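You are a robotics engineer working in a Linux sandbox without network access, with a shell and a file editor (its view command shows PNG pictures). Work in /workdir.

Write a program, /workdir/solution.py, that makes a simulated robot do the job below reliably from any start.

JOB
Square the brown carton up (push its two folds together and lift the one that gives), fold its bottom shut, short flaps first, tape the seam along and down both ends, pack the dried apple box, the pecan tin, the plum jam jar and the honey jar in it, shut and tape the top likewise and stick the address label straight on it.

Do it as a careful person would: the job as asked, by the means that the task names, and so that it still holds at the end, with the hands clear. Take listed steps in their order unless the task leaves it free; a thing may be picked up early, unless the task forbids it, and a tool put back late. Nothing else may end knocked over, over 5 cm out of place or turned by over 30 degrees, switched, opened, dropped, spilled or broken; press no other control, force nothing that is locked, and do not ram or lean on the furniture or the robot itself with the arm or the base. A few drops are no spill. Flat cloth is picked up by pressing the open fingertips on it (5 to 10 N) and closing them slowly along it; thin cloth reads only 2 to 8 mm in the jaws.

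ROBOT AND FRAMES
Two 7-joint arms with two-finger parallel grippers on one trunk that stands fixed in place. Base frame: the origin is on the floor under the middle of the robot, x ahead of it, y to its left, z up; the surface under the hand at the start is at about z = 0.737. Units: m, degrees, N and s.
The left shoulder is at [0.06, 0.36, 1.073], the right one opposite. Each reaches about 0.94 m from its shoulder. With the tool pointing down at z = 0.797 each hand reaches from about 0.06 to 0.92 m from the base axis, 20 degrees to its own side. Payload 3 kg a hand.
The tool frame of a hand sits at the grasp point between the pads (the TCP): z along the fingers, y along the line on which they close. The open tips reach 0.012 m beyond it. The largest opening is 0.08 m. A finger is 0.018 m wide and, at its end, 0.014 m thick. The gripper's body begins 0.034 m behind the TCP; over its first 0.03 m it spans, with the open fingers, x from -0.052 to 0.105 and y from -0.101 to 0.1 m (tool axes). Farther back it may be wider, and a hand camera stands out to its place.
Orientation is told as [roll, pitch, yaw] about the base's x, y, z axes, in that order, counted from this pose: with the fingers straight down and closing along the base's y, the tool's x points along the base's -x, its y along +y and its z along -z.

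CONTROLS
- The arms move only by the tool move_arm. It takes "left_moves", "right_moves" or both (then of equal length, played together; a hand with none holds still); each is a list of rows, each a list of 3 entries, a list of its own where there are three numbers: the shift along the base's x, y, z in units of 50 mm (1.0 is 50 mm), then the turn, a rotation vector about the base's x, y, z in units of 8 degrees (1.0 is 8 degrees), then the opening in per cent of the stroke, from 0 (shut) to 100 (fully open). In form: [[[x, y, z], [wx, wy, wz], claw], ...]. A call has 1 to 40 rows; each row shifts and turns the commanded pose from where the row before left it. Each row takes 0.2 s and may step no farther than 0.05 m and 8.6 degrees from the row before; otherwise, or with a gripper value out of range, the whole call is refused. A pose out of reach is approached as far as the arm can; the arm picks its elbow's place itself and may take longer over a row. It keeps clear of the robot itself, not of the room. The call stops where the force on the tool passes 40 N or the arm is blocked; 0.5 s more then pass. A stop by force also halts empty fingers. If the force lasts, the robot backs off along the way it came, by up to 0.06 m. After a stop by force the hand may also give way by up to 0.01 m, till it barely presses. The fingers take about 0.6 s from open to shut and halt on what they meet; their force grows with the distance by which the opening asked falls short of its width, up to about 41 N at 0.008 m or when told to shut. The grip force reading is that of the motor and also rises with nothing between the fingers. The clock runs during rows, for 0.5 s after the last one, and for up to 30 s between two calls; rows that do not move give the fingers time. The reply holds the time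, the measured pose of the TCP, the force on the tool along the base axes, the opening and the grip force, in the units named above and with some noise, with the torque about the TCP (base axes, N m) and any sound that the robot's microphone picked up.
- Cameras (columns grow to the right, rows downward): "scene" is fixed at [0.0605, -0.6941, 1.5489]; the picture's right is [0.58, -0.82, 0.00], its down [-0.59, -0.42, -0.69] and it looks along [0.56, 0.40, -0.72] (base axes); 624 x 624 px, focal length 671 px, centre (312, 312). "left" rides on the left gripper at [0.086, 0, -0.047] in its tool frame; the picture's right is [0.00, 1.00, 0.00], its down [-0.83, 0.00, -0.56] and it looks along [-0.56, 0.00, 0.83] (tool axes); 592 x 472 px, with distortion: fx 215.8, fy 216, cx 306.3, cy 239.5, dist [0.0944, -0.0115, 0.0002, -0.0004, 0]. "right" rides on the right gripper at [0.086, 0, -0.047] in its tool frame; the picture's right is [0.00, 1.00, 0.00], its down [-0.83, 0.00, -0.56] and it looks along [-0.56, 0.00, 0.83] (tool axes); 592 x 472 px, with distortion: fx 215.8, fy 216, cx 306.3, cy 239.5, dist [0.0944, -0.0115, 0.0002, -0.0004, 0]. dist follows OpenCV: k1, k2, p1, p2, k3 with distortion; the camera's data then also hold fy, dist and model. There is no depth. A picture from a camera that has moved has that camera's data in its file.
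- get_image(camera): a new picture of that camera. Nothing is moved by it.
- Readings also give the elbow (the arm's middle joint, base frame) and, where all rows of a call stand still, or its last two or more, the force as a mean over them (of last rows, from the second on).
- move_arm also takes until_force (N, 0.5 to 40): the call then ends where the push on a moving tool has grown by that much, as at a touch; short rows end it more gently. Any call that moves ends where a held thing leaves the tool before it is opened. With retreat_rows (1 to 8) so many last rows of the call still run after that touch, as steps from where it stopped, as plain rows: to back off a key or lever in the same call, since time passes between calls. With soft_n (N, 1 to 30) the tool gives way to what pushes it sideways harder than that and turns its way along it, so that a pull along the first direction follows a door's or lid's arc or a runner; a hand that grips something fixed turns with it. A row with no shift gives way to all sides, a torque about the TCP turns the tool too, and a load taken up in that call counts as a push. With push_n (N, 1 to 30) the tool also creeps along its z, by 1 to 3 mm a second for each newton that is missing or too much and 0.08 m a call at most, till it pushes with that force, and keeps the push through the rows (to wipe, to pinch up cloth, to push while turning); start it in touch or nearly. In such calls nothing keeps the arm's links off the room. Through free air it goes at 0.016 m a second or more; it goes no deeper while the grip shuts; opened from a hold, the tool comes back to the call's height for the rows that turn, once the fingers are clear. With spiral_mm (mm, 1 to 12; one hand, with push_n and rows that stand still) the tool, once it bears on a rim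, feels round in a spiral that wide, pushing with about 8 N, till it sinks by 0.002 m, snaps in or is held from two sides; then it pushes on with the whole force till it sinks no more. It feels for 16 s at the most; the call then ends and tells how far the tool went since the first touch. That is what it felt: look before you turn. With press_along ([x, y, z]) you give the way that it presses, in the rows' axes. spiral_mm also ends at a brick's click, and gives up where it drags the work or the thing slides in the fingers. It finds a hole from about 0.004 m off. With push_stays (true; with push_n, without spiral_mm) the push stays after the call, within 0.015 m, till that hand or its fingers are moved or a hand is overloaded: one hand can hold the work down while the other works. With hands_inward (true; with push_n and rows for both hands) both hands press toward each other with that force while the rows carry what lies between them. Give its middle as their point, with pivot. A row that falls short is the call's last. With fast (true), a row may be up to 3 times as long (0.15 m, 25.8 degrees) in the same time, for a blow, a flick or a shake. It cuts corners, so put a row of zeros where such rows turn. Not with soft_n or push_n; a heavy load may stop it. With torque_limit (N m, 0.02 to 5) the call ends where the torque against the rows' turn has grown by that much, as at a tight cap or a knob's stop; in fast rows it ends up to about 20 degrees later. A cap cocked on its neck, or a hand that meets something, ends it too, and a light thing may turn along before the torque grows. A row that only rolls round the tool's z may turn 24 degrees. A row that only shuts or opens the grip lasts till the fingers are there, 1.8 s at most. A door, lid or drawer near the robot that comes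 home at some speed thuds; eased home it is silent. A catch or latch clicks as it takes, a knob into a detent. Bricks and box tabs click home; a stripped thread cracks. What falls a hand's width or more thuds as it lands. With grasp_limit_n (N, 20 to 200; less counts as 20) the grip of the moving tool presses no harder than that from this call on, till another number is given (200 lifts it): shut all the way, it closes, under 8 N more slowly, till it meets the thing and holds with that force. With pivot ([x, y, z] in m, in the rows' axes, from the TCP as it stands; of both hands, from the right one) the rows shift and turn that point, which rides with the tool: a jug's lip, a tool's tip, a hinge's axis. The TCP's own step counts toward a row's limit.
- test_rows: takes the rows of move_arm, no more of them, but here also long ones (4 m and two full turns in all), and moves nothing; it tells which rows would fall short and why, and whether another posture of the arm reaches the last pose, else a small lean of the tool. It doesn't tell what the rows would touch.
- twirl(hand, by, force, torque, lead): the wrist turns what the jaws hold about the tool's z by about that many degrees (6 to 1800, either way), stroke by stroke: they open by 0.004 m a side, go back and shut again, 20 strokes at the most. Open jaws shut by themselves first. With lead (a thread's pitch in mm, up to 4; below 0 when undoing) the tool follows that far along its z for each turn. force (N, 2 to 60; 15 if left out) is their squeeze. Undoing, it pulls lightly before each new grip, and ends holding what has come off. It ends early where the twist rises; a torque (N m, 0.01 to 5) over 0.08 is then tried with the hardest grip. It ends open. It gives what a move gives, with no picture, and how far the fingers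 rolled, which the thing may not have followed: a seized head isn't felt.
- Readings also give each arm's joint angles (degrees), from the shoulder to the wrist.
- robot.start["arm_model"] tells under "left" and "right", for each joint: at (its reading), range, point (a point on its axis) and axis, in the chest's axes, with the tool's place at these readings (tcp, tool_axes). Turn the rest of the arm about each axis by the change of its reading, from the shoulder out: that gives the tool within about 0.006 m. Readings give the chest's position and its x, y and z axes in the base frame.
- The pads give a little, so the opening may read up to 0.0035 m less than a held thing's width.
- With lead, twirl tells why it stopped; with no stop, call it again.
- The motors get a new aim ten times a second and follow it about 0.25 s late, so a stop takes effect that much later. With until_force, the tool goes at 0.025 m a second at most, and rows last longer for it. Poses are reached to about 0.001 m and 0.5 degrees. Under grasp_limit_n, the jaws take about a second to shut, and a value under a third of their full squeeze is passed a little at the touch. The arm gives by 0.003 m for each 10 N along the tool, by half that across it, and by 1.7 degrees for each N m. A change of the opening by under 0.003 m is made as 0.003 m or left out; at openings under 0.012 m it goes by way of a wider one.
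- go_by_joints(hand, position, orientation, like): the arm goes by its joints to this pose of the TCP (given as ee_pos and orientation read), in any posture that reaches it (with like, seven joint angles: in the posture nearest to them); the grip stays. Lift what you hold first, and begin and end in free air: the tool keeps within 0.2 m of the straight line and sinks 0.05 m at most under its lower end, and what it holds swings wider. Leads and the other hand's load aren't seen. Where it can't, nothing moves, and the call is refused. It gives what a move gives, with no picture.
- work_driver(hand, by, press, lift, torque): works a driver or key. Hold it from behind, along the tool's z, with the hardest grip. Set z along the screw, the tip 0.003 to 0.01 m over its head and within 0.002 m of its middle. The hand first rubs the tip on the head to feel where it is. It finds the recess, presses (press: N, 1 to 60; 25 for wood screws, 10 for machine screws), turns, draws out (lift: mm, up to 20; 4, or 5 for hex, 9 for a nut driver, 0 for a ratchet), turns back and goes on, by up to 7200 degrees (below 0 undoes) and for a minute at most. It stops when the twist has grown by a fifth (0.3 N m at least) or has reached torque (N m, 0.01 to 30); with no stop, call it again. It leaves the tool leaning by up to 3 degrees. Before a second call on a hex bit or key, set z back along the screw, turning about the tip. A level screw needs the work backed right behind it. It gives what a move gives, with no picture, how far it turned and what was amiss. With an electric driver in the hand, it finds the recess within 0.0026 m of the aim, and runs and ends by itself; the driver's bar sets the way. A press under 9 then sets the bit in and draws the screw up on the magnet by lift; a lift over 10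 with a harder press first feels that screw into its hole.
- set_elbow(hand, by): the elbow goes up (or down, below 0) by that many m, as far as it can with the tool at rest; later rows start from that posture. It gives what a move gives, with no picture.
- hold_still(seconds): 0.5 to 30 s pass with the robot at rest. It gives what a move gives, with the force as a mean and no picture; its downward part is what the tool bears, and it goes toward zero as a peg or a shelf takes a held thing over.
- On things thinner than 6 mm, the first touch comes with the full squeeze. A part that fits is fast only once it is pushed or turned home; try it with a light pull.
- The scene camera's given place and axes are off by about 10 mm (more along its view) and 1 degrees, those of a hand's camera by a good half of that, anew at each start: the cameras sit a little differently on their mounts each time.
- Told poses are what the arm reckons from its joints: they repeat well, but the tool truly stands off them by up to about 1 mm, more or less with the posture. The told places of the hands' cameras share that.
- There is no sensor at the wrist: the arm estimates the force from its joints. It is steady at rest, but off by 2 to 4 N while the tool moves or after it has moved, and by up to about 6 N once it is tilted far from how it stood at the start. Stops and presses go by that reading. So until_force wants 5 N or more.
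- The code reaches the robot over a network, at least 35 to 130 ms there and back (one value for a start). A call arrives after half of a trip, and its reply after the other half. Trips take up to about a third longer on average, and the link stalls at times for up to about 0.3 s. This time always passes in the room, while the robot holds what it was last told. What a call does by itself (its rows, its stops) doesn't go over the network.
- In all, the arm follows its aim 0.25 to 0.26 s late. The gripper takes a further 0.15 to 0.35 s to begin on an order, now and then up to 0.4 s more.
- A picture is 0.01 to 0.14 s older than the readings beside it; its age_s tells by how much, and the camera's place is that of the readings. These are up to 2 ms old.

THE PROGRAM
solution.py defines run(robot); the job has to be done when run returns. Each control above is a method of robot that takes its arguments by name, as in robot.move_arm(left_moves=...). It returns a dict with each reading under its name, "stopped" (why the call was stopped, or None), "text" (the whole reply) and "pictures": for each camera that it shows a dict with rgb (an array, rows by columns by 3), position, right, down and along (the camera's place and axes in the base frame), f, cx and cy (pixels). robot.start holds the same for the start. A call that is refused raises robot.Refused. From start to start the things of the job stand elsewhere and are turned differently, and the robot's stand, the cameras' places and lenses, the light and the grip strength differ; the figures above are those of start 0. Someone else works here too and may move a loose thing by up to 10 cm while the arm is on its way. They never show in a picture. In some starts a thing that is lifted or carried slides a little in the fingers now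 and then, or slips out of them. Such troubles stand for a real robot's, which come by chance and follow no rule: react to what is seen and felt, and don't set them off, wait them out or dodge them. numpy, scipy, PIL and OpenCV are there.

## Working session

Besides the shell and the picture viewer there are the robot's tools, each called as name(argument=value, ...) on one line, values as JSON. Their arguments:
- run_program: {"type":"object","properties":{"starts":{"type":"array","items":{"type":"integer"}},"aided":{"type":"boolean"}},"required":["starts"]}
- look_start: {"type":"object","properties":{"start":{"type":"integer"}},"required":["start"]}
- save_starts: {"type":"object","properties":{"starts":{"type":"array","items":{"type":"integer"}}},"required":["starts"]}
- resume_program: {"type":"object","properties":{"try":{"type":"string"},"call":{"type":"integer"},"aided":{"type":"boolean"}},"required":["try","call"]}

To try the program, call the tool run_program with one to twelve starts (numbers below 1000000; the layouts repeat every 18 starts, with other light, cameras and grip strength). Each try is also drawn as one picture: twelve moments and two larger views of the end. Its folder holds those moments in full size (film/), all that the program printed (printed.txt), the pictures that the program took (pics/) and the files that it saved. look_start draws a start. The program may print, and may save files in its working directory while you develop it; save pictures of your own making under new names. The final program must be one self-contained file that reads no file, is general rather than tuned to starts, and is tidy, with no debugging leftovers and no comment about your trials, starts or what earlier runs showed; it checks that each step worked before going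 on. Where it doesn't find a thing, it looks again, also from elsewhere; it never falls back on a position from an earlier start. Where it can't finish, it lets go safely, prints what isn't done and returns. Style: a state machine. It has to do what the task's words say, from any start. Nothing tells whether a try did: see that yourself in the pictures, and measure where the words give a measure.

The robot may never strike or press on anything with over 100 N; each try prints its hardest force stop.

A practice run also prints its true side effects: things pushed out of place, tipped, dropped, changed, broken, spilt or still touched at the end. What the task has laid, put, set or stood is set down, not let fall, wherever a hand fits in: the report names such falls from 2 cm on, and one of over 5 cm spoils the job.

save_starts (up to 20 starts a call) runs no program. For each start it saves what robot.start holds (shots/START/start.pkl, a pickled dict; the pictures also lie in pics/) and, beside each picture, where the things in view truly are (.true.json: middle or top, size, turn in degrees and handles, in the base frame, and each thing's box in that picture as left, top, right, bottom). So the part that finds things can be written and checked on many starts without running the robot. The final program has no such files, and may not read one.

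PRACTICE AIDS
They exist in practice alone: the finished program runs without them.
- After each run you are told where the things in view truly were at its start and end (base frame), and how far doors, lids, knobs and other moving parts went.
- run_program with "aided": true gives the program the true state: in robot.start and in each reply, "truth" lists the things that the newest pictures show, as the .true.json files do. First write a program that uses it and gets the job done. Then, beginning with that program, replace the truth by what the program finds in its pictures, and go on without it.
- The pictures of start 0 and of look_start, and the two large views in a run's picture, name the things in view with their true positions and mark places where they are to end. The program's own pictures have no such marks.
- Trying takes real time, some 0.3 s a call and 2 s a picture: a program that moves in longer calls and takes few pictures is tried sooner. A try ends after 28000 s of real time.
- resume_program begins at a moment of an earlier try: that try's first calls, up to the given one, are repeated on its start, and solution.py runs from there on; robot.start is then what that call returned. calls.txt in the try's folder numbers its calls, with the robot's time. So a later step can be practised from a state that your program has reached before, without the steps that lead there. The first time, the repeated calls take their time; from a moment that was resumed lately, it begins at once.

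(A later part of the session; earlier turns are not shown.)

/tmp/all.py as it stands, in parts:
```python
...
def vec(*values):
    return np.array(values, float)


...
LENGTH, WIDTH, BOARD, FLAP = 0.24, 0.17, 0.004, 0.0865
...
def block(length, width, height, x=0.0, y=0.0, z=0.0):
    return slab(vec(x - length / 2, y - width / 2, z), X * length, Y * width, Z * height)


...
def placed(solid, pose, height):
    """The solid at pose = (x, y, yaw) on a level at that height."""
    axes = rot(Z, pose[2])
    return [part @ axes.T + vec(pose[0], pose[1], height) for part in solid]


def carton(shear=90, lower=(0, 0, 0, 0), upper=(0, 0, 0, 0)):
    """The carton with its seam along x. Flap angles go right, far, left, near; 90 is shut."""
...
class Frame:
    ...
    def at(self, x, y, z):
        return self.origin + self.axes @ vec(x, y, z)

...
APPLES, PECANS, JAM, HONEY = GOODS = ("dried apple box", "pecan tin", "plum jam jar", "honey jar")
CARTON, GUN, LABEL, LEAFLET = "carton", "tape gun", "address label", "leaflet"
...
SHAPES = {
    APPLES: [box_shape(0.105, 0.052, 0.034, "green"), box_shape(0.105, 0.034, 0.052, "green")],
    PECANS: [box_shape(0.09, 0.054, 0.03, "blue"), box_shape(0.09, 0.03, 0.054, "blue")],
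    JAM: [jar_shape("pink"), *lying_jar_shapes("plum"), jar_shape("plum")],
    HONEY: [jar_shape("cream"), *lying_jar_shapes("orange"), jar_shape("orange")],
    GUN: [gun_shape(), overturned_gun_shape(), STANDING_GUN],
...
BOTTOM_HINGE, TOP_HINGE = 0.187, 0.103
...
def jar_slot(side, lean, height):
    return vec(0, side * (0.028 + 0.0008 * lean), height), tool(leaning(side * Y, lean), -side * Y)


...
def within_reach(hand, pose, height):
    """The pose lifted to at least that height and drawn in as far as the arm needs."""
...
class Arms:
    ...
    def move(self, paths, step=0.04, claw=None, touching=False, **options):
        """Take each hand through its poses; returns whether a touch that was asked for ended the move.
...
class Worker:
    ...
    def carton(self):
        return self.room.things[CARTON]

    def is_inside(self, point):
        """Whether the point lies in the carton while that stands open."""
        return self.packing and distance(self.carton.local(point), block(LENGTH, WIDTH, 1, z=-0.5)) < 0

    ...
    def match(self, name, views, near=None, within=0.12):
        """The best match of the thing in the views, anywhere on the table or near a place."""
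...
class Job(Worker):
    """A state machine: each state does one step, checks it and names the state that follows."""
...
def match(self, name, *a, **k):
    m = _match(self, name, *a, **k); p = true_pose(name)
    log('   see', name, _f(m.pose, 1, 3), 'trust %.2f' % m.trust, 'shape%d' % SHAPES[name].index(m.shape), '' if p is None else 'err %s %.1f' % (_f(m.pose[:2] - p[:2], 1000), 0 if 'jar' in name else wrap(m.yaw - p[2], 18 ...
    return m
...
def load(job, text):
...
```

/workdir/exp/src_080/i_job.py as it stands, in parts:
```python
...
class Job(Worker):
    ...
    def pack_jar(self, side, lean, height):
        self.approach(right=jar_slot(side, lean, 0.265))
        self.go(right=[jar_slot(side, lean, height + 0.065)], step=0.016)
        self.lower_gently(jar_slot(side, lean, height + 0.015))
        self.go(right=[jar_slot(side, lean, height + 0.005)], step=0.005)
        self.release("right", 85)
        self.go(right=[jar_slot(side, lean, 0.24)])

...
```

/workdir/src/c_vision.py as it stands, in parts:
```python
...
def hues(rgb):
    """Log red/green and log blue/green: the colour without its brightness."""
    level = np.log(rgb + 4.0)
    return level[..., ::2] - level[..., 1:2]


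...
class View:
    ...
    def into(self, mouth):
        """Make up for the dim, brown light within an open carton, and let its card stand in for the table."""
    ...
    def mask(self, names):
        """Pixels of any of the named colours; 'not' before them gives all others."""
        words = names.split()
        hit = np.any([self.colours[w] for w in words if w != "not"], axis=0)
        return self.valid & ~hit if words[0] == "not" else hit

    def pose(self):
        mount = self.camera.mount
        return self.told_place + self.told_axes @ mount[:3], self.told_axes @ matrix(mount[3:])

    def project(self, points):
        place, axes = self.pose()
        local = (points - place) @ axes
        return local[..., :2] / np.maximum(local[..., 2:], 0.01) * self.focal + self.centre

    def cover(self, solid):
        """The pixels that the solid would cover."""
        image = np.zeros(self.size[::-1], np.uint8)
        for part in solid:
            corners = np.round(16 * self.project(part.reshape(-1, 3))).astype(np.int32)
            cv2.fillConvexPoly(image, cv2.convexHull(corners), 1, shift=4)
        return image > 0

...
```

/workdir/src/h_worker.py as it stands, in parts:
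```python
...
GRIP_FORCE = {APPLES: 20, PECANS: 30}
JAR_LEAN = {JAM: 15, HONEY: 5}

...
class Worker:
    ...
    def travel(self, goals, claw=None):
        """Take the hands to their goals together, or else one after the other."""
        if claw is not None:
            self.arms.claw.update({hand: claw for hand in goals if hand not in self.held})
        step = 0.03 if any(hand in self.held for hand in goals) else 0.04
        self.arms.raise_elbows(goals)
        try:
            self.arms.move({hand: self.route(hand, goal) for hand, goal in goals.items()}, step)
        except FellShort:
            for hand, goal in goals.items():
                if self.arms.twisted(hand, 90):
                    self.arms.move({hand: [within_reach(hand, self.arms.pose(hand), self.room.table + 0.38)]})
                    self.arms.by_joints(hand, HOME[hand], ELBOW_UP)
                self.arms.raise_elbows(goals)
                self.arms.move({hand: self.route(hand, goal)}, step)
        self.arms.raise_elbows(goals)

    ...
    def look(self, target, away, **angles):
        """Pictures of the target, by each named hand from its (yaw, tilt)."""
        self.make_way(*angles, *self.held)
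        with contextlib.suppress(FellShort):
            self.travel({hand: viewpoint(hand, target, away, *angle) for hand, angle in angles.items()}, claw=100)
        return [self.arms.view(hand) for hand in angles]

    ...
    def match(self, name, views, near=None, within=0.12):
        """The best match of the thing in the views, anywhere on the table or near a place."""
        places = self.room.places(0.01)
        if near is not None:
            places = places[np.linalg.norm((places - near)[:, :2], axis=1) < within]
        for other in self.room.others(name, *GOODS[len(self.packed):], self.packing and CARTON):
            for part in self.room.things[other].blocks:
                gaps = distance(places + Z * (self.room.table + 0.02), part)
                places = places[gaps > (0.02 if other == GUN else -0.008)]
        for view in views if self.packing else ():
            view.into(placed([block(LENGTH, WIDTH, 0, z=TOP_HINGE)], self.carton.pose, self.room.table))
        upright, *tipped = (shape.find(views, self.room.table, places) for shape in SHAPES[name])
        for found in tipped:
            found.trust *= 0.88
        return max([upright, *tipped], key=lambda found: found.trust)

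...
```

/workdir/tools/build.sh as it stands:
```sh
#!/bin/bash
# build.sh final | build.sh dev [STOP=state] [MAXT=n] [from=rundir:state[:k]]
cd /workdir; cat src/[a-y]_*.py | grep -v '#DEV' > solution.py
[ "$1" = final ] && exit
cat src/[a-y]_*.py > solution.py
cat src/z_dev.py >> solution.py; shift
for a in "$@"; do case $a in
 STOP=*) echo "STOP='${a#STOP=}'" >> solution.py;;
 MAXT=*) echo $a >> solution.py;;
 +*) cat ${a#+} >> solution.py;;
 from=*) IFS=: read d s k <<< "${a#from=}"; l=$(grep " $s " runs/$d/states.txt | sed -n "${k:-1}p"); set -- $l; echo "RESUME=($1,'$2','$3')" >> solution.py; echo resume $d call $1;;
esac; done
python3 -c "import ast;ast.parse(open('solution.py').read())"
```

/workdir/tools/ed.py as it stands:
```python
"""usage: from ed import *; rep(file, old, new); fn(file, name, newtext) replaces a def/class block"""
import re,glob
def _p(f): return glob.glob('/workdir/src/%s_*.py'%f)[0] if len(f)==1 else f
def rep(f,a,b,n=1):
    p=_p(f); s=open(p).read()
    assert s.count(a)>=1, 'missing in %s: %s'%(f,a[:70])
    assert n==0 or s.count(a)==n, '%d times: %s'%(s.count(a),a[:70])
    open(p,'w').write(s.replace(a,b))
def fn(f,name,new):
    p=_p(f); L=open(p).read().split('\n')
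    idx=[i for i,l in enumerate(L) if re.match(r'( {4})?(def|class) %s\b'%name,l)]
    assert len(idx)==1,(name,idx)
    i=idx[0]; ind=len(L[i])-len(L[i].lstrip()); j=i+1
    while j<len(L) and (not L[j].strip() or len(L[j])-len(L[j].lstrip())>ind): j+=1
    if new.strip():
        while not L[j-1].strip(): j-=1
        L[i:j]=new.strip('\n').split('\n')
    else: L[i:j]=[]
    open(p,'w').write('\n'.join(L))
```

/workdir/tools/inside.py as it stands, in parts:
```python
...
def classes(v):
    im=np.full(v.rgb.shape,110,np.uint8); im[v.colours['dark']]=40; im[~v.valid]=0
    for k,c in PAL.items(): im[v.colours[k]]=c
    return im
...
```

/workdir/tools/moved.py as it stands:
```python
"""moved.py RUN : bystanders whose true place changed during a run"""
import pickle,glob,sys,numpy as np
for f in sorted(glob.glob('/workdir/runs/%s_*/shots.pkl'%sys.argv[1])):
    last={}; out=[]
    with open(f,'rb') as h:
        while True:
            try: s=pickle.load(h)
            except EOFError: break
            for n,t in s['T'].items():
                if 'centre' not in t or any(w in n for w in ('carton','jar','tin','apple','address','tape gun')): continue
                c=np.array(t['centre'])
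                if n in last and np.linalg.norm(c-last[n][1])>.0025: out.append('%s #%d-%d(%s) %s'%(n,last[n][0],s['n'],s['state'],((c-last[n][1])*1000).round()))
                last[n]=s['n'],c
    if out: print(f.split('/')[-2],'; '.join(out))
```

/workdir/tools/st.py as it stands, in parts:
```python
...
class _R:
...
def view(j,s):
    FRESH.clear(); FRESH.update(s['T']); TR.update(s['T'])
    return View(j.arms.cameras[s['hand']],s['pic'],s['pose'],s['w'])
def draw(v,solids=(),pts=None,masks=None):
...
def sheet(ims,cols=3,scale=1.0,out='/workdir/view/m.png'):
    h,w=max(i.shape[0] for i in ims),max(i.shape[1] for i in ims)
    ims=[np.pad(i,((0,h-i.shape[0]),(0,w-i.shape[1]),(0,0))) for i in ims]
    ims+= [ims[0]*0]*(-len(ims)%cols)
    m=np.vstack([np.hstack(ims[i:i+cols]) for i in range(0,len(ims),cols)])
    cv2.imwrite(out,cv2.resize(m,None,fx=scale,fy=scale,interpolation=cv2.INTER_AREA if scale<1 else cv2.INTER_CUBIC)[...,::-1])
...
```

View /workdir/view/m.png

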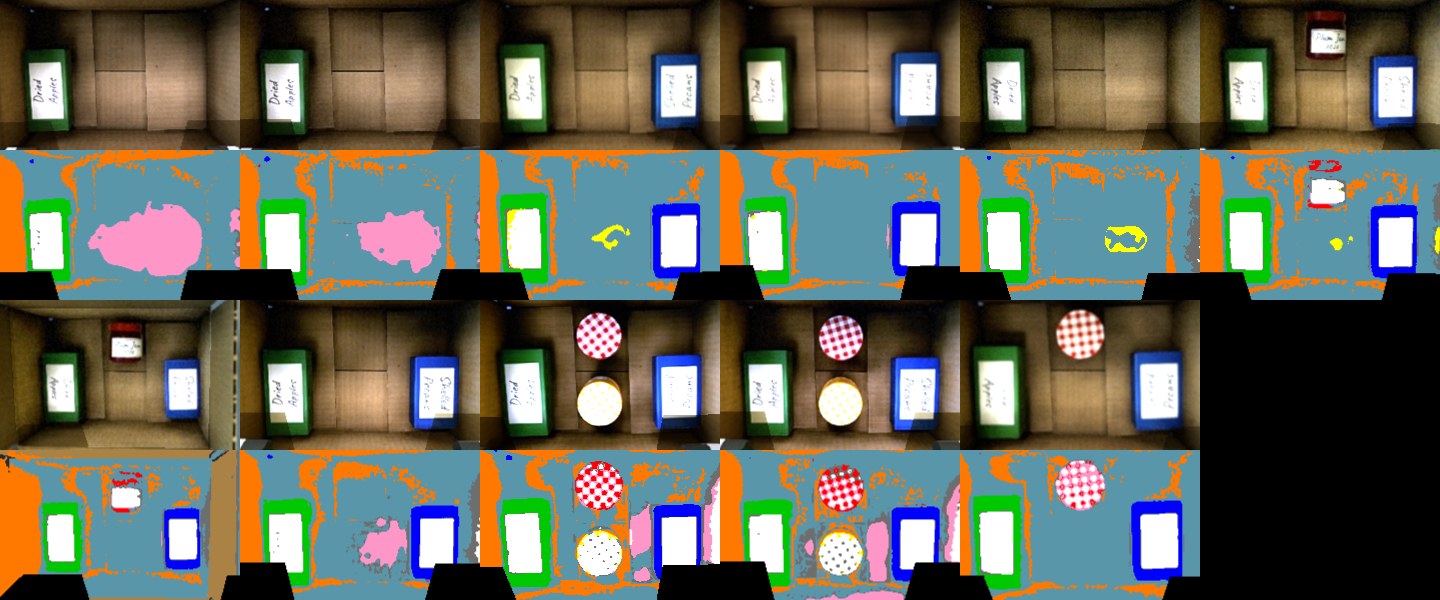

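```bash
cd /workdir && cat > /tmp/h.py <<'E'
exec(open('/workdir/tools/st.py').read())
D=pickle.load(open('/workdir/data/inside.pkl','rb'))
im=np.full((700,700,3),255,np.uint8)
px=lambda h:(np.stack([350+h[...,0]*200,250-h[...,1]*200],-1)).astype(int)
S={k:[] for k in ('card','green','plum','blue','honey')}
for run,n,st,s in D:
    j=Job(_R()); load(j,st); v=view(j,s); hue=hues(cv2.GaussianBlur(v.rgb,(0,0),.8))
    ins=v.cover(placed([block(LENGTH,WIDTH,0,z=TOP_HINGE)],j.carton.pose,j.room.table))&v.valid; rest=ins.copy()
    for name,k in zip(GOODS,('green','blue','plum','honey')):
        t=s['T'].get(name)
        if not t or not j.is_inside(vec(*t['centre'])): continue
        sh=SHAPES[name][int(t['tilt']>45)]; c=v.cover(placed(sh.solid,[*t['centre'][:2],t['yaw']-90*(t['tilt']>45)],t['foot_top_z'][0])).astype(np.uint8)
        rest&=cv2.dilate(c,np.ones((9,9)))==0
        m=(cv2.erode(c,np.ones((5,5)))>0)&v.mask('dark')
        if 'jar' in name and t['tilt']<45: continue
        S[k].append(hue[m][::(2 if 'jar' in name else 25)])
    S['card'].append(hue[rest&v.mask('dark')][::60])
for k,c in (('card',(150,120,60)),('green',(0,180,0)),('blue',(0,0,255)),('honey',(255,160,0)),('plum',(255,0,0))):
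    p=np.clip(px(np.vstack(S[k])),0,699); im[p[:,1],p[:,0]]=c
for t in np.arange(-2,2,.5):
    cv2.line(im,tuple(map(int,px(vec(t,-3)))),tuple(map(int,px(vec(t,3)))),(200,200,200) if t else (0,0,0)); cv2.line(im,tuple(map(int,px(vec(-3,t)))),tuple(map(int,px(vec(3,t)))),(200,200,200) if t else (0,0,0))
sheet([im],1)
E
python3 /tmp/h.py
```

```text
(no output)
```

View /workdir/view/m.png

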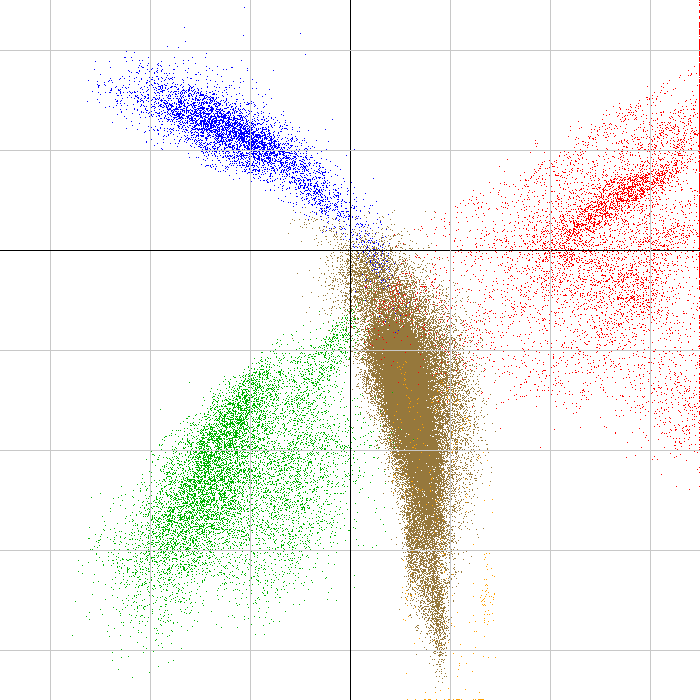

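```bash
cd /workdir/tools && python3 - <<'E'
from ed import *
fn('c','into','''    def into(self, mouth):
        """Allow for the dim, brown light within an open carton, and let its card stand in for the table."""
        shade = self.cover(mouth) & self.mask("dark")
        red, blue = np.moveaxis(hues(cv2.blur(self.rgb, (3, 3))), 2, 0)
        self.colours["green"] |= shade & (red < 0) & (blue < -0.4)
        self.colours["plum"] |= shade & (red > 0.72) & (blue > -red)
        shade &= self.mask("not green blue plum")
        self.colours["table"] |= shade
        self.colours["orange"] &= ~shade
''')
E
cd .. && time OMP_NUM_THREADS=1 OPENBLAS_NUM_THREADS=1 python3 tools/inside.py
```

```text
dried apple box 51 median 0.80 maxerr 6 low: 1014/369:0.60 1014/372:0.62 1084/318:0.62 1107/405:0.67 1040/358:0.68 1084/316:0.68
   absent 0
pecan tin 43 median 0.77 maxerr 6 low: 1014/402:0.69 1107/496:0.69 1042/364:0.69 1081/349:0.70 1091/324:0.70 1004/337:0.71
   absent 51 1084/318:0.34(s0) 1042/323:0.32(s0) 1094/385:0.31(s0) 1031/326:0.31(s0) 1095/379:0.30(s0)
plum jam jar 45 median 0.92 maxerr 3 low: 1028/391:0.56 1111/448:0.67L 1114/412:0.68L 1111/446:0.70L 1026/531:0.70 1111/450:0.73L
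   absent 43 1004/337:0.50(s0) 1004/408:0.47(s0) 1009/340:0.42(s0) 1035/360:0.39(s0) 1032/493:0.37(s2)
honey jar 41 median 0.85 maxerr 4 low: 1107/538:0.60L 1113/499:0.66L 1110/448:0.70L 1114/449:0.74L 1112/510:0.76L 1082/425:0.76L
   absent 45 1114/412:0.61(s0) 1085/399:0.61(s0) 1081/371:0.60(s0) 1112/395:0.60(s0) 1012/398:0.60(s0)
real	0m30.208s
user	0m56.596s
sys	0m2.007s
```

```bash
cd /workdir && cat > /tmp/v.py <<'E'
exec(open('/workdir/tools/inside.py').read().split('def one')[0])
ims=[]
for run,n,st,s in D:
    if (run[-4:],n) not in (('1114',412),('1085',399),('1081',371),('1012',398),('1004',337),('1004',408),('1028',391),('1014',369)): continue
    j=Job(_R()); load(j,st); j.packing=True; v=view(j,s); so=[]
    for name in GOODS[len(j.packed):][:2]:
        m=j.match(name,[v],j.carton.origin); j.packed.append(name); j.room.things[name]=m; so.append(placed(m.shape.solid,m.pose,j.room.table)); print(run,name,'%.2f'%m.trust)
    px=v.project(j.carton.at(0,0,.05))
    ims.append(np.vstack([cv2.getRectSubPix(i,(240,150),tuple(px)) for i in (draw(v,so),classes(v))]))
sheet(ims,4,1.4)
E
python3 /tmp/v.py
```

```text
070_start1014 dried apple box 0.60
070_start1014 pecan tin 0.15
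071_start1004 pecan tin 0.80
071_start1004 plum jam jar 0.47
071_start1012 plum jam jar 0.96
071_start1012 honey jar 0.60
072_start1004 pecan tin 0.71
072_start1004 plum jam jar 0.50
073_start1028 plum jam jar 0.56
073_start1028 honey jar 0.52
079_start1081 plum jam jar 1.00
079_start1081 honey jar 0.60
079_start1085 plum jam jar 0.93
079_start1085 honey jar 0.61
084_start1114 plum jam jar 0.68
084_start1114 honey jar 0.61
```

View /workdir/view/m.png

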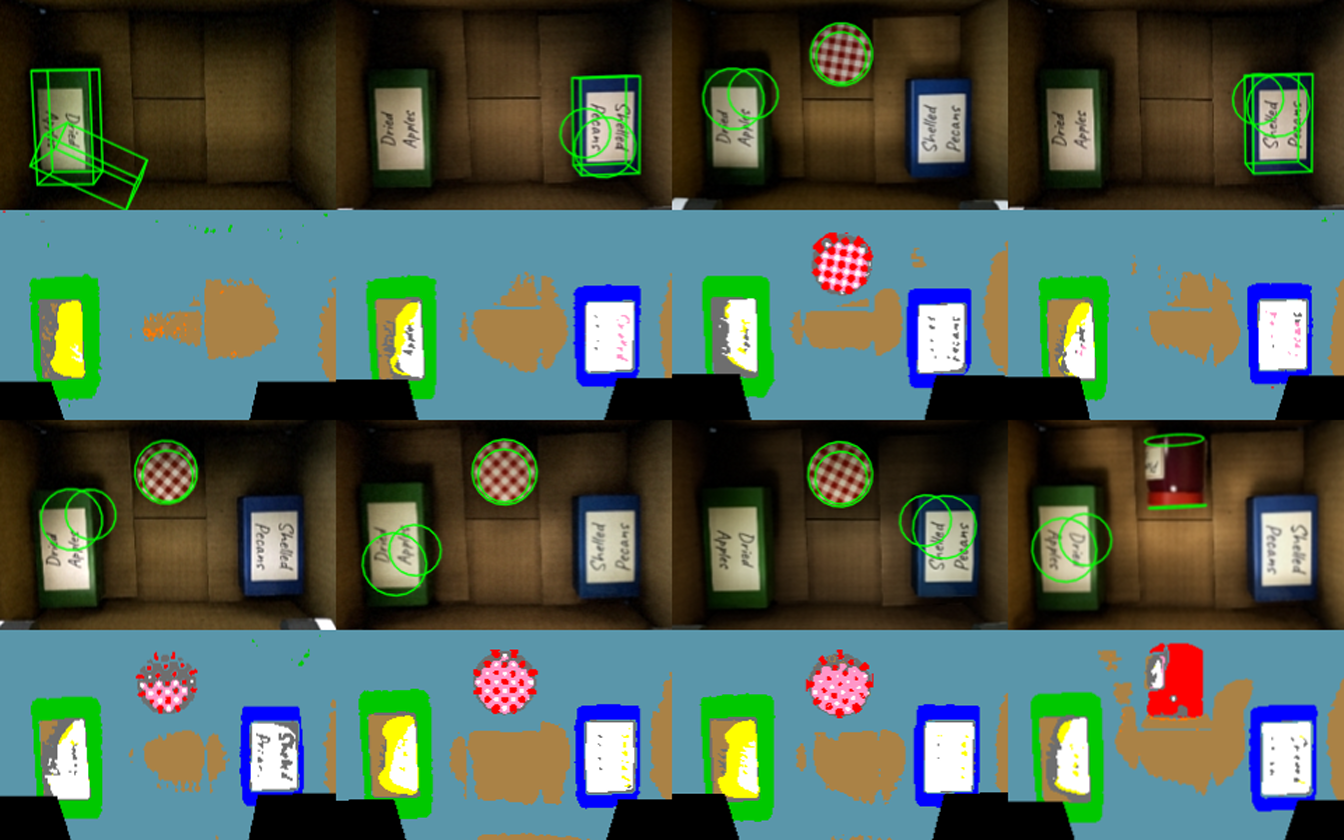

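```bash
cd /workdir/tools && python3 - <<'E'
from ed import *
rep('h','(0.02 if other == GUN else -0.008)','(0.02 if other in (GUN, *GOODS) else -0.008)')
rep('h','''                    self.arms.move({hand: [within_reach(hand, self.arms.pose(hand), self.room.table + 0.38)]})
''','''                    with contextlib.suppress(FellShort):
                        self.arms.move({hand: [within_reach(hand, self.arms.pose(hand), self.room.table + 0.38)]})
''')
E
cd .. && time OMP_NUM_THREADS=1 OPENBLAS_NUM_THREADS=1 python3 tools/inside.py; grep -n "leant\|blocked" runs/084_start111[23]/log.txt | cut -c1-330; grep -n -B14 -A14 -m1 "TROUBLE" runs/084_start1108/log.txt | cut -c1-250
```

```text
dried apple box 51 median 0.80 maxerr 6 low: 1014/369:0.60 1014/372:0.62 1084/318:0.62 1107/405:0.67 1040/358:0.68 1084/316:0.68
   absent 0
pecan tin 43 median 0.77 maxerr 6 low: 1014/402:0.69 1107/496:0.69 1042/364:0.69 1081/349:0.70 1091/324:0.70 1004/337:0.71
   absent 51 1107/405:0.18(s1) 1082/299:0.17(s0) 1058/290:0.17(s0) 1080/311:0.16(s0) 1091/295:0.16(s0)
plum jam jar 45 median 0.92 maxerr 3 low: 1028/391:0.56 1111/448:0.67L 1114/412:0.68L 1111/446:0.70L 1026/531:0.70 1111/450:0.73L
   absent 43 1110/381:0.35(s0) 1084/367:0.35(s0) 1028/357:0.34(s0) 1113/380:0.33(s1) 1112/357:0.33(s0)
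honey jar 41 median 0.85 maxerr 4 low: 1107/538:0.60L 1113/499:0.66L 1110/448:0.70L 1114/449:0.74L 1112/510:0.76L 1082/425:0.76L
   absent 45 1095/455:0.57(s0) 1026/531:0.53(s1) 1113/415:0.42(s0) 1092/415:0.35(s2) 1028/391:0.34(s0)
runs/084_start1112/log.txt:573:#413 pack_jar R 508,-414,788 F2,-0,-2 w49 e8 ftf-49 lw87 c512,-469,797 y-177 t90 !! the right forearm leant on something, up to 42 N stopped in row 3 (right hand): the arm was blocked (forearm on something outside); the commanded pose is now the measured one 
runs/084_start1112/log.txt:574:TROUBLE pack stopped in row 3 (right hand): the arm was blocked (forearm on something outside); the commanded pose is now the measured one
runs/084_start1112/log.txt:575:#414 back_off R 506,-412,828 F2,-0,-4 w49 ftf-49 lw87 c512,-469,797 y-177 t90 !! the right forearm leant on something, up to 9 N 
runs/084_start1112/log.txt:604:#438 pack_jar R 510,-414,789 F-1,-1,-3 w50 e9 ftf-49 lw87 c512,-469,797 y-177 t90 !! the right forearm leant on something, up to 45 N stopped in row 3 (right hand): the arm was blocked (forearm on something outside); the commanded pose is now the measured one 
runs/084_start1112/log.txt:605:TROUBLE pack stopped in row 3 (right hand): the arm was blocked (forearm on something outside); the commanded pose is now the measured one
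runs/084_start1112/log.txt:606:#439 back_off R 509,-412,827 F1,-1,-5 w50 ftf-49 lw87 c512,-469,797 y-177 t90 !! the right forearm leant on something, up to 11 N 
runs/084_start1112/log.txt:660:#481 pack_jar R 509,-414,788 F-0,-1,-4 w50 e8 btf-2 ftf-49 lw87 c513,-469,797 y-177 t90 !! the right forearm leant on something, up to 43 N stopped in row 3 (right hand): the arm was blocked (forearm on something outside); the commanded pose is now the measured one 
runs/084_start1112/log.txt:661:TROUBLE pack stopped in row 3 (right hand): the arm was blocked (forearm on something outside); the commanded pose is now the measured one
runs/084_start1112/log.txt:662:#482 back_off R 508,-411,827 F1,0,-3 w50 ftf-49 lw87 c513,-469,797 y-177 t90 !! the right forearm leant on something, up to 11 N 
runs/084_start1113/log.txt:617:#445 pack_jar R 646,-287,775 F0,-1,-2 w50 e9 ftf-49 lw87 c653,-344,784 y-174 t90 !! the right forearm leant on something, up to 41 N stopped in row 2 (right hand): the arm was blocked (forearm on something outside); the commanded pose is now the measured one 
runs/084_start1113/log.txt:618:TROUBLE pack stopped in row 2 (right hand): the arm was blocked (forearm on something outside); the commanded pose is now the measured one
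runs/084_start1113/log.txt:619:#446 back_off R 645,-285,814 F0,-1,-2 w50 ftf-49 lw87 c653,-343,784 y-174 t90 !! the right forearm leant on something, up to 7 N 
runs/084_start1113/log.txt:648:#470 pack_jar R 648,-286,775 F0,-1,-2 w50 e8 btf-2 ftf-49 lw87 c653,-343,784 y-174 t90 !! the right forearm leant on something, up to 39 N stopped in row 3 (right hand): the arm was blocked (forearm on something outside); the commanded pose is now the measured one 
runs/084_start1113/log.txt:649:TROUBLE pack stopped in row 3 (right hand): the arm was blocked (forearm on something outside); the commanded pose is now the measured one
runs/084_start1113/log.txt:650:#471 back_off R 646,-284,813 F0,-0,-2 w50 ftf-49 lw87 c653,-342,784 y-174 t90 !! the right forearm leant on something, up to 6 N 
runs/084_start1113/log.txt:679:#495 pack_jar R 647,-284,774 F-1,-0,-2 w50 e8 btf-2 ftf-49 lw87 c654,-341,784 y-174 t90 !! the right forearm leant on something, up to 39 N 
runs/084_start1113/log.txt:680:#496 release R 647,-284,774 F-1,-0,-0 w68 e8 btf-2 ftf-49 lw87 c654,-341,784 y-174 t90 !! the right forearm leant on something, up to 44 N 
runs/084_start1113/log.txt:681:#497 pack_jar R 640,-292,966 F-0,-0,-0 w68 e8 ftf-49 lw87 c654,-341,784 y-174 t90 !! the right forearm leant on something, up to 38 N 
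68-    joints -28,-23,26,147,-163,-33,101
69-#44 >park L 384,339,1014 F1,1,1 w80 e183  c584,-123,741 y-82 t0 !! left hand out of reach, approached as far as the arm can: row 2 (row 2: joint 5, 6 at its end (1 is at the shoulder); short by 0.017 m and 6.0 degrees) 
70-    joints -28,-23,26,147,-162,-33,101
71-#45 >park L 384,340,1016 F1,2,0 w80 e103  c584,-123,741 y-82 t0 !! left hand out of reach, approached as far as the arm can: row 1 (row 1: joint 5, 6 at its end (1 is at the shoulder); short by 0.034 m and 0.0 degrees) 
72-    joints -28,-24,25,147,-162,-33,101
73-#46 >park L 384,342,1016 F2,1,1 w80 e179  c584,-123,741 y-82 t0 !! left hand out of reach, approached as far as the arm can: row 2 (row 2: joint 5, 6 at its end (1 is at the shoulder); short by 0.016 m and 6.0 degrees) 
74-    joints -27,-23,24,147,-164,-33,102
75-#47 >park L 385,342,1017 F1,2,1 w80 e103  c584,-123,741 y-82 t0 !! left hand out of reach, approached as far as the arm can: row 1 (row 1: joint 5, 6 at its end (1 is at the shoulder); short by 0.033 m and 0.0 degrees) 
76-    joints -27,-23,24,147,-164,-33,102
77-== survey @47 t100 real110
78-#48 >overview L 386,340,1017 F1,2,0 w80 e333 | R 412,-612,1103 F0,-0,-0 w80 e245  c584,-123,741 y-82 t0 !! left hand out of reach, approached as far as the arm can: row 2 (row 2: joint 5, 6 at its end (1 is at the shoulder); short by 0.028 m and 6
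79-    joints -27,-24,24,147,-163,-33,103 -3,-24,-29,135,-13,68,-25
80-#49 >overview L 387,341,1019 F2,1,0 w80 e101  c584,-123,741 y-82 t0 !! left hand out of reach, approached as far as the arm can: row 1 (row 1: joint 5, 6 at its end (1 is at the shoulder); short by 0.033 m and 0.0 degrees) 
81-    joints -27,-23,24,146,-163,-33,103
82:TROUBLE survey the left hand did not get where it was sent
83-#50 >park L 386,342,1019 F1,0,1 w80 e178  c584,-123,741 y-82 t0 !! left hand out of reach, approached as far as the arm can: row 2 (row 2: joint 5, 6 at its end (1 is at the shoulder); short by 0.016 m and 6.0 degrees) 
84-    joints -27,-24,24,146,-163,-33,103
85-#51 >park L 386,342,1020 F1,0,2 w80 e100  c584,-123,741 y-82 t0 !! left hand out of reach, approached as far as the arm can: row 1 (row 1: joint 5, 6 at its end (1 is at the shoulder); short by 0.032 m and 0.0 degrees) 
86-    joints -27,-24,24,147,-163,-33,103
87-#52 >park R 390,-640,1100 F1,-1,0 w80  c584,-123,741 y-82 t0  
88-#53 park R 390,-640,1100 F1,-1,-0 w80  c584,-123,741 y-82 t0  GO_BY_JOINTS
89-    joints -5,-25,-32,136,-14,66,-28
90-== survey @53 t106 real116
91-#54 >overview L 388,341,1020 F1,1,1 w80 e331 | R 411,-612,1104 F-1,-3,0 w80 e245  c584,-123,741 y-82 t0 !! left hand out of reach, approached as far as the arm can: row 2 (row 2: joint 5, 6 at its end (1 is at the shoulder); short by 0.028 m and 6
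92-    joints -27,-24,24,146,-163,-33,104 -3,-24,-29,135,-13,68,-25
93-#55 >overview L 388,340,1021 F1,1,1 w80 e98  c584,-123,741 y-82 t0 !! left hand out of reach, approached as far as the arm can: row 1 (row 1: joint 5, 6 at its end (1 is at the shoulder); short by 0.032 m and 0.0 degrees) 
94-    joints -27,-24,24,146,-163,-33,104
95-TROUBLE survey the left hand did not get where it was sent
96-#56 >park L 388,343,1020 F1,1,2 w80 e177  c584,-123,741 y-82 t0 !! left hand out of reach, approached as far as the arm can: row 2 (row 2: joint 5, 6 at its end (1 is at the shoulder); short by 0.016 m and 6.0 degrees) 
real	0m25.966s
user	0m48.345s
sys	0m1.751s
```

```bash
cd /workdir && grep -H "leant" runs/0[78]*/log.txt | sed 's/^runs\/\([0-9]*\)_start\([0-9]*\)\/log.txt:#[0-9]* \([^ ]*\) .*!! \(.*\)/\1 \2 \3 \4/' | cut -c1-110 | awk '{k=$1" "$2" "$3; if(!(k in s)){s[k]=1; print}}' | head -40; sed -n 568,575p runs/084_start1112/log.txt | cut -c1-150; grep -h "pack_jar" runs/084_start1107/log.txt | cut -c1-150
```

```text
070 1004 lay_tape the right upper arm leant on something, up to 13 N heard: rip 
070 1004 withdraw_gun the right upper arm leant on something, up to 17 N 
070 1004 back_off the right upper arm leant on something, up to 20 N 
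070 1004 >park the right upper arm leant on something, up to 20 N 
070 1004 clear_away the right upper arm leant on something, up to 20 N 
070 1004 >put the right upper arm leant on something, up to 20 N heard: snap 
070 1014 lay_tape the right upper arm leant on something, up to 9 N heard: rip 
070 1014 meet_wall the right upper arm leant on something, up to 7 N 
070 1023 take the right forearm leant on something, up to 23 N 
070 1040 lay_tape the right upper arm leant on something, up to 15 N heard: rip 
070 1040 withdraw_gun the right upper arm leant on something, up to 20 N heard: snap 
070 1040 back_off the right upper arm leant on something, up to 19 N 
070 1040 >park the right upper arm leant on something, up to 19 N 
070 1040 clear_away the right upper arm leant on something, up to 19 N 
070 1040 >put the right upper arm leant on something, up to 19 N heard: snap 
071 1004 lay_tape the right upper arm leant on something, up to 11 N heard: rip 
071 1004 meet_wall the right upper arm leant on something, up to 9 N 
071 1004 pack_box the right forearm leant on something, up to 4 N 
071 1004 withdraw_gun the right wrist leant on something, up to 9 N 
071 1040 lay_tape the right upper arm leant on something, up to 8 N heard: rip 
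071 1040 meet_wall the right upper arm leant on something, up to 8 N 
071 1040 withdraw_gun the right upper arm leant on something, up to 8 N 
072 1004 pack_box the right forearm leant on something, up to 4 N 
072 1058 pack_box the right forearm leant on something, up to 32 N 
072 1058 release the right forearm leant on something, up to 32 N 
078 1095 take the right forearm leant on something, up to 4 N 
079 1086 take the right forearm leant on something, up to 20 N 
084 1112 pack_jar the right forearm leant on something, up to 42 N stopped in row 3 (right hand): the arm was 
084 1112 back_off the right forearm leant on something, up to 9 N 
084 1113 pack_jar the right forearm leant on something, up to 41 N stopped in row 2 (right hand): the arm was 
084 1113 back_off the right forearm leant on something, up to 7 N 
084 1113 release the right forearm leant on something, up to 44 N 
084 1114 survey the left forearm leant on something, up to 11 N 
#408 take R 578,120,776 F0,-2,-0 w50  c511,-469,797 y-177 t90  
#409 take R 579,118,806 F0,1,-3 w50  c511,-469,797 y-177 t90  
#410 >approach R 506,-417,1009 F1,-2,-2 w49 ftf-49 lw87 c511,-469,797 y-177 t90  
#411 pack_jar R 505,-416,841 F1,0,-3 w49 ftf-49 lw87 c511,-469,797 y-177 t90  
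#412 lower_gently R 505,-416,791 F1,-1,-1 w49 ftf-49 lw87 c511,-469,797 y-177 t90  
#413 pack_jar R 508,-414,788 F2,-0,-2 w49 e8 ftf-49 lw87 c512,-469,797 y-177 t90 !! the right forearm leant on something, up to 42 N stopped in row 3 
TROUBLE pack stopped in row 3 (right hand): the arm was blocked (forearm on something outside); the commanded pose is now the measured one
#414 back_off R 506,-412,828 F2,-0,-4 w49 ftf-49 lw87 c512,-469,797 y-177 t90 !! the right forearm leant on something, up to 9 N 
#512 pack_jar R 539,-166,838 F-1,1,-1 w50 lw87 c568,-290,795 y-169 t90  
#514 pack_jar R 539,-167,778 F-2,2,-2 w50 lw87 c568,-290,795 y-169 t90  
#516 pack_jar R 539,-167,984 F-2,2,-1 w68 ftf-49 lw87 c568,-290,795 y-169 t90  
#532 pack_jar R 553,-238,838 F0,1,-1 w50 ftf-49 lw87 c568,-290,795 y-169 t90  
#534 pack_jar R 553,-238,779 F-0,2,-1 w50 ftf-49 lw87 c568,-290,795 y-169 t90  
#536 pack_jar R 552,-238,982 F0,0,-1 w68 ftf-49 lw87 c568,-290,795 y-169 t90  
```

```bash
cd /workdir && for r in 079_start1086 078_start1095 070_start1023; do grep -B3 -A3 -m1 "leant" runs/$r/log.txt | cut -c1-210; echo; done; grep -il "lean" runs/080*/calls.txt; head -c 600 runs/080_start2000/calls.txt; ls runs/080_start2000
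```

```text
   see dried apple box 0.530,-0.238,98.391 trust 0.79 shape0 err 6,0 -0.6 tilt6
#435 >take R 531,-237,842 F-1,1,0 w80 ftf-49 c559,-298,790 y-172 t90  
#436 >take R 530,-238,825 F-1,-0,1 w65 ftf-49 c559,-298,790 y-172 t90  
#437 take R 531,-238,766 F0,-2,-1 w65 ftf-49 lw87 c559,-297,790 y-172 t90 !! the right forearm leant on something, up to 20 N 
#438 take R 531,-237,767 F1,-1,-1 w52 e3 ftf-49 lw87 c559,-296,791 y-172 t90 !! the right forearm leant on something, up to 29 N 
#439 take R 528,-238,791 F-2,0,-4 w52 e3 ftf-49 lw87 c558,-296,790 y-172 t90 !! the right forearm leant on something, up to 26 N 
#440 >put R 520,-224,978 F-0,-0,-0 w64 e279 ftf-49 lw87 c558,-296,790 y-172 t90 !! heard: thud 

#424 pic right
   see plum jam jar 0.898,-0.420,-0.114 trust 0.76 shape0 err -0,0 0.0 
#425 >take R 875,-401,847 F-2,1,-0 w64 ftf-49 lw87 c616,-306,801 y174 t90  
#426 take R 898,-420,795 F-1,2,0 w64 ftf-56 ltf-6 lw87 c647,-324,801 y-177 t90 !! the right forearm leant on something, up to 4 N 
    joints 3,68,-10,59,-20,32,-123
#427 take R 897,-420,795 F1,2,0 w50 ftf-56 ltf-5 lw87 c648,-324,801 y-177 t90  
    joints 3,68,-10,59,-20,32,-123

#422 pic right
   see pecan tin 0.640,-0.257,77.439 trust 0.71 shape0 err -1,3 0.4 
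#423 >take R 636,-276,828 F1,0,1 w67 ftf-57 lw87 c626,-320,792 y169 t90  
#424 take R 638,-275,772 F-1,-0,5 w67 M-0.5,-0.2,0.1 e6 ftf-114 lw87 c626,-320,792 y169 t88 !! the right forearm leant on something, up to 23 N 
#425 take R 638,-275,771 F-3,-2,3 w54 e5 ftf-114 lw87 c627,-319,792 y170 t89 !! the right forearm leant on something, up to 26 N 
#426 take R 634,-279,792 F0,-1,1 w54 e6 ftf-94 lw87 c626,-317,792 y170 t90 !! the right forearm leant on something, up to 22 N 
#427 >put R 636,-244,980 F-1,-2,-0 w66 e277 ftf-62 lw87 c627,-317,792 y170 t90 !! heard: thud 

1 2.8 s move_arm
2 2.9 s get_image
3 3.0 s get_image
4 6.8 s move_arm
5 10.0 s move_arm
6 10.1 s get_image
7 13.4 s move_arm
8 13.5 s get_image
9 16.7 s move_arm
10 16.8 s get_image
11 21.5 s move_arm
12 22.3 s go_by_joints
13 26.5 s move_arm
14 26.6 s get_image
15 29.4 s move_arm
16 29.5 s get_image
17 32.4 s move_arm
18 32.4 s get_image
19 39.7 s move_arm
20 41.1 s set_elbow
21 46.7 s move_arm
22 47.7 s move_arm
23 50.5 s move_arm
24 51.2 s move_arm
25 52.2 s move_arm
26 60.0 s move_arm
27 60.1 s get_image
28 60.3 s get_image
29 65.9 s move_arm
30 67.0 s go_by_joints
31 69.4 s move_arm
32 69calls.txt
film
film.png
pics
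printed.txt
solution.py
```

```bash
cd /workdir/tools && python3 - <<'E'
from ed import *
rep('h','JAR_LEAN = {JAM: 15, HONEY: 5}','JAR_LEAN = {JAM: 15, HONEY: 0}')
rep('i','jar_slot(side, lean, height + 0.005)','jar_slot(side, lean, max(0.038, height + 0.005))')
E
cd .. && tools/build.sh dev MAXT=4 +exp/tip2.py && cat tools/sum.sh
```

```text
#!/bin/bash
# sum.sh run : troubles and ends per start
for d in /workdir/runs/$1_start*; do echo "## ${d##*_}: $(grep -E '^END' $d/log.txt)"; grep -B1 -E '^(TROUBLE|CRASH)' $d/log.txt | grep -v '^--' | sed -E 's/ \(the readings.*//; s/; the commanded.*//' | cut -c1-${W:-200}; done
grep -H -E 'leant|was blocked' /workdir/runs/$1_start*/log.txt | sed 's/.*_start//' | sed -E "s# (M[-0-9.,]+|[a-z]+-?[0-9]+|c[-0-9,]+)\b##g" | cut -c1-150 | head -12
python3 /workdir/tools/moved.py $1 | cut -c1-300
```

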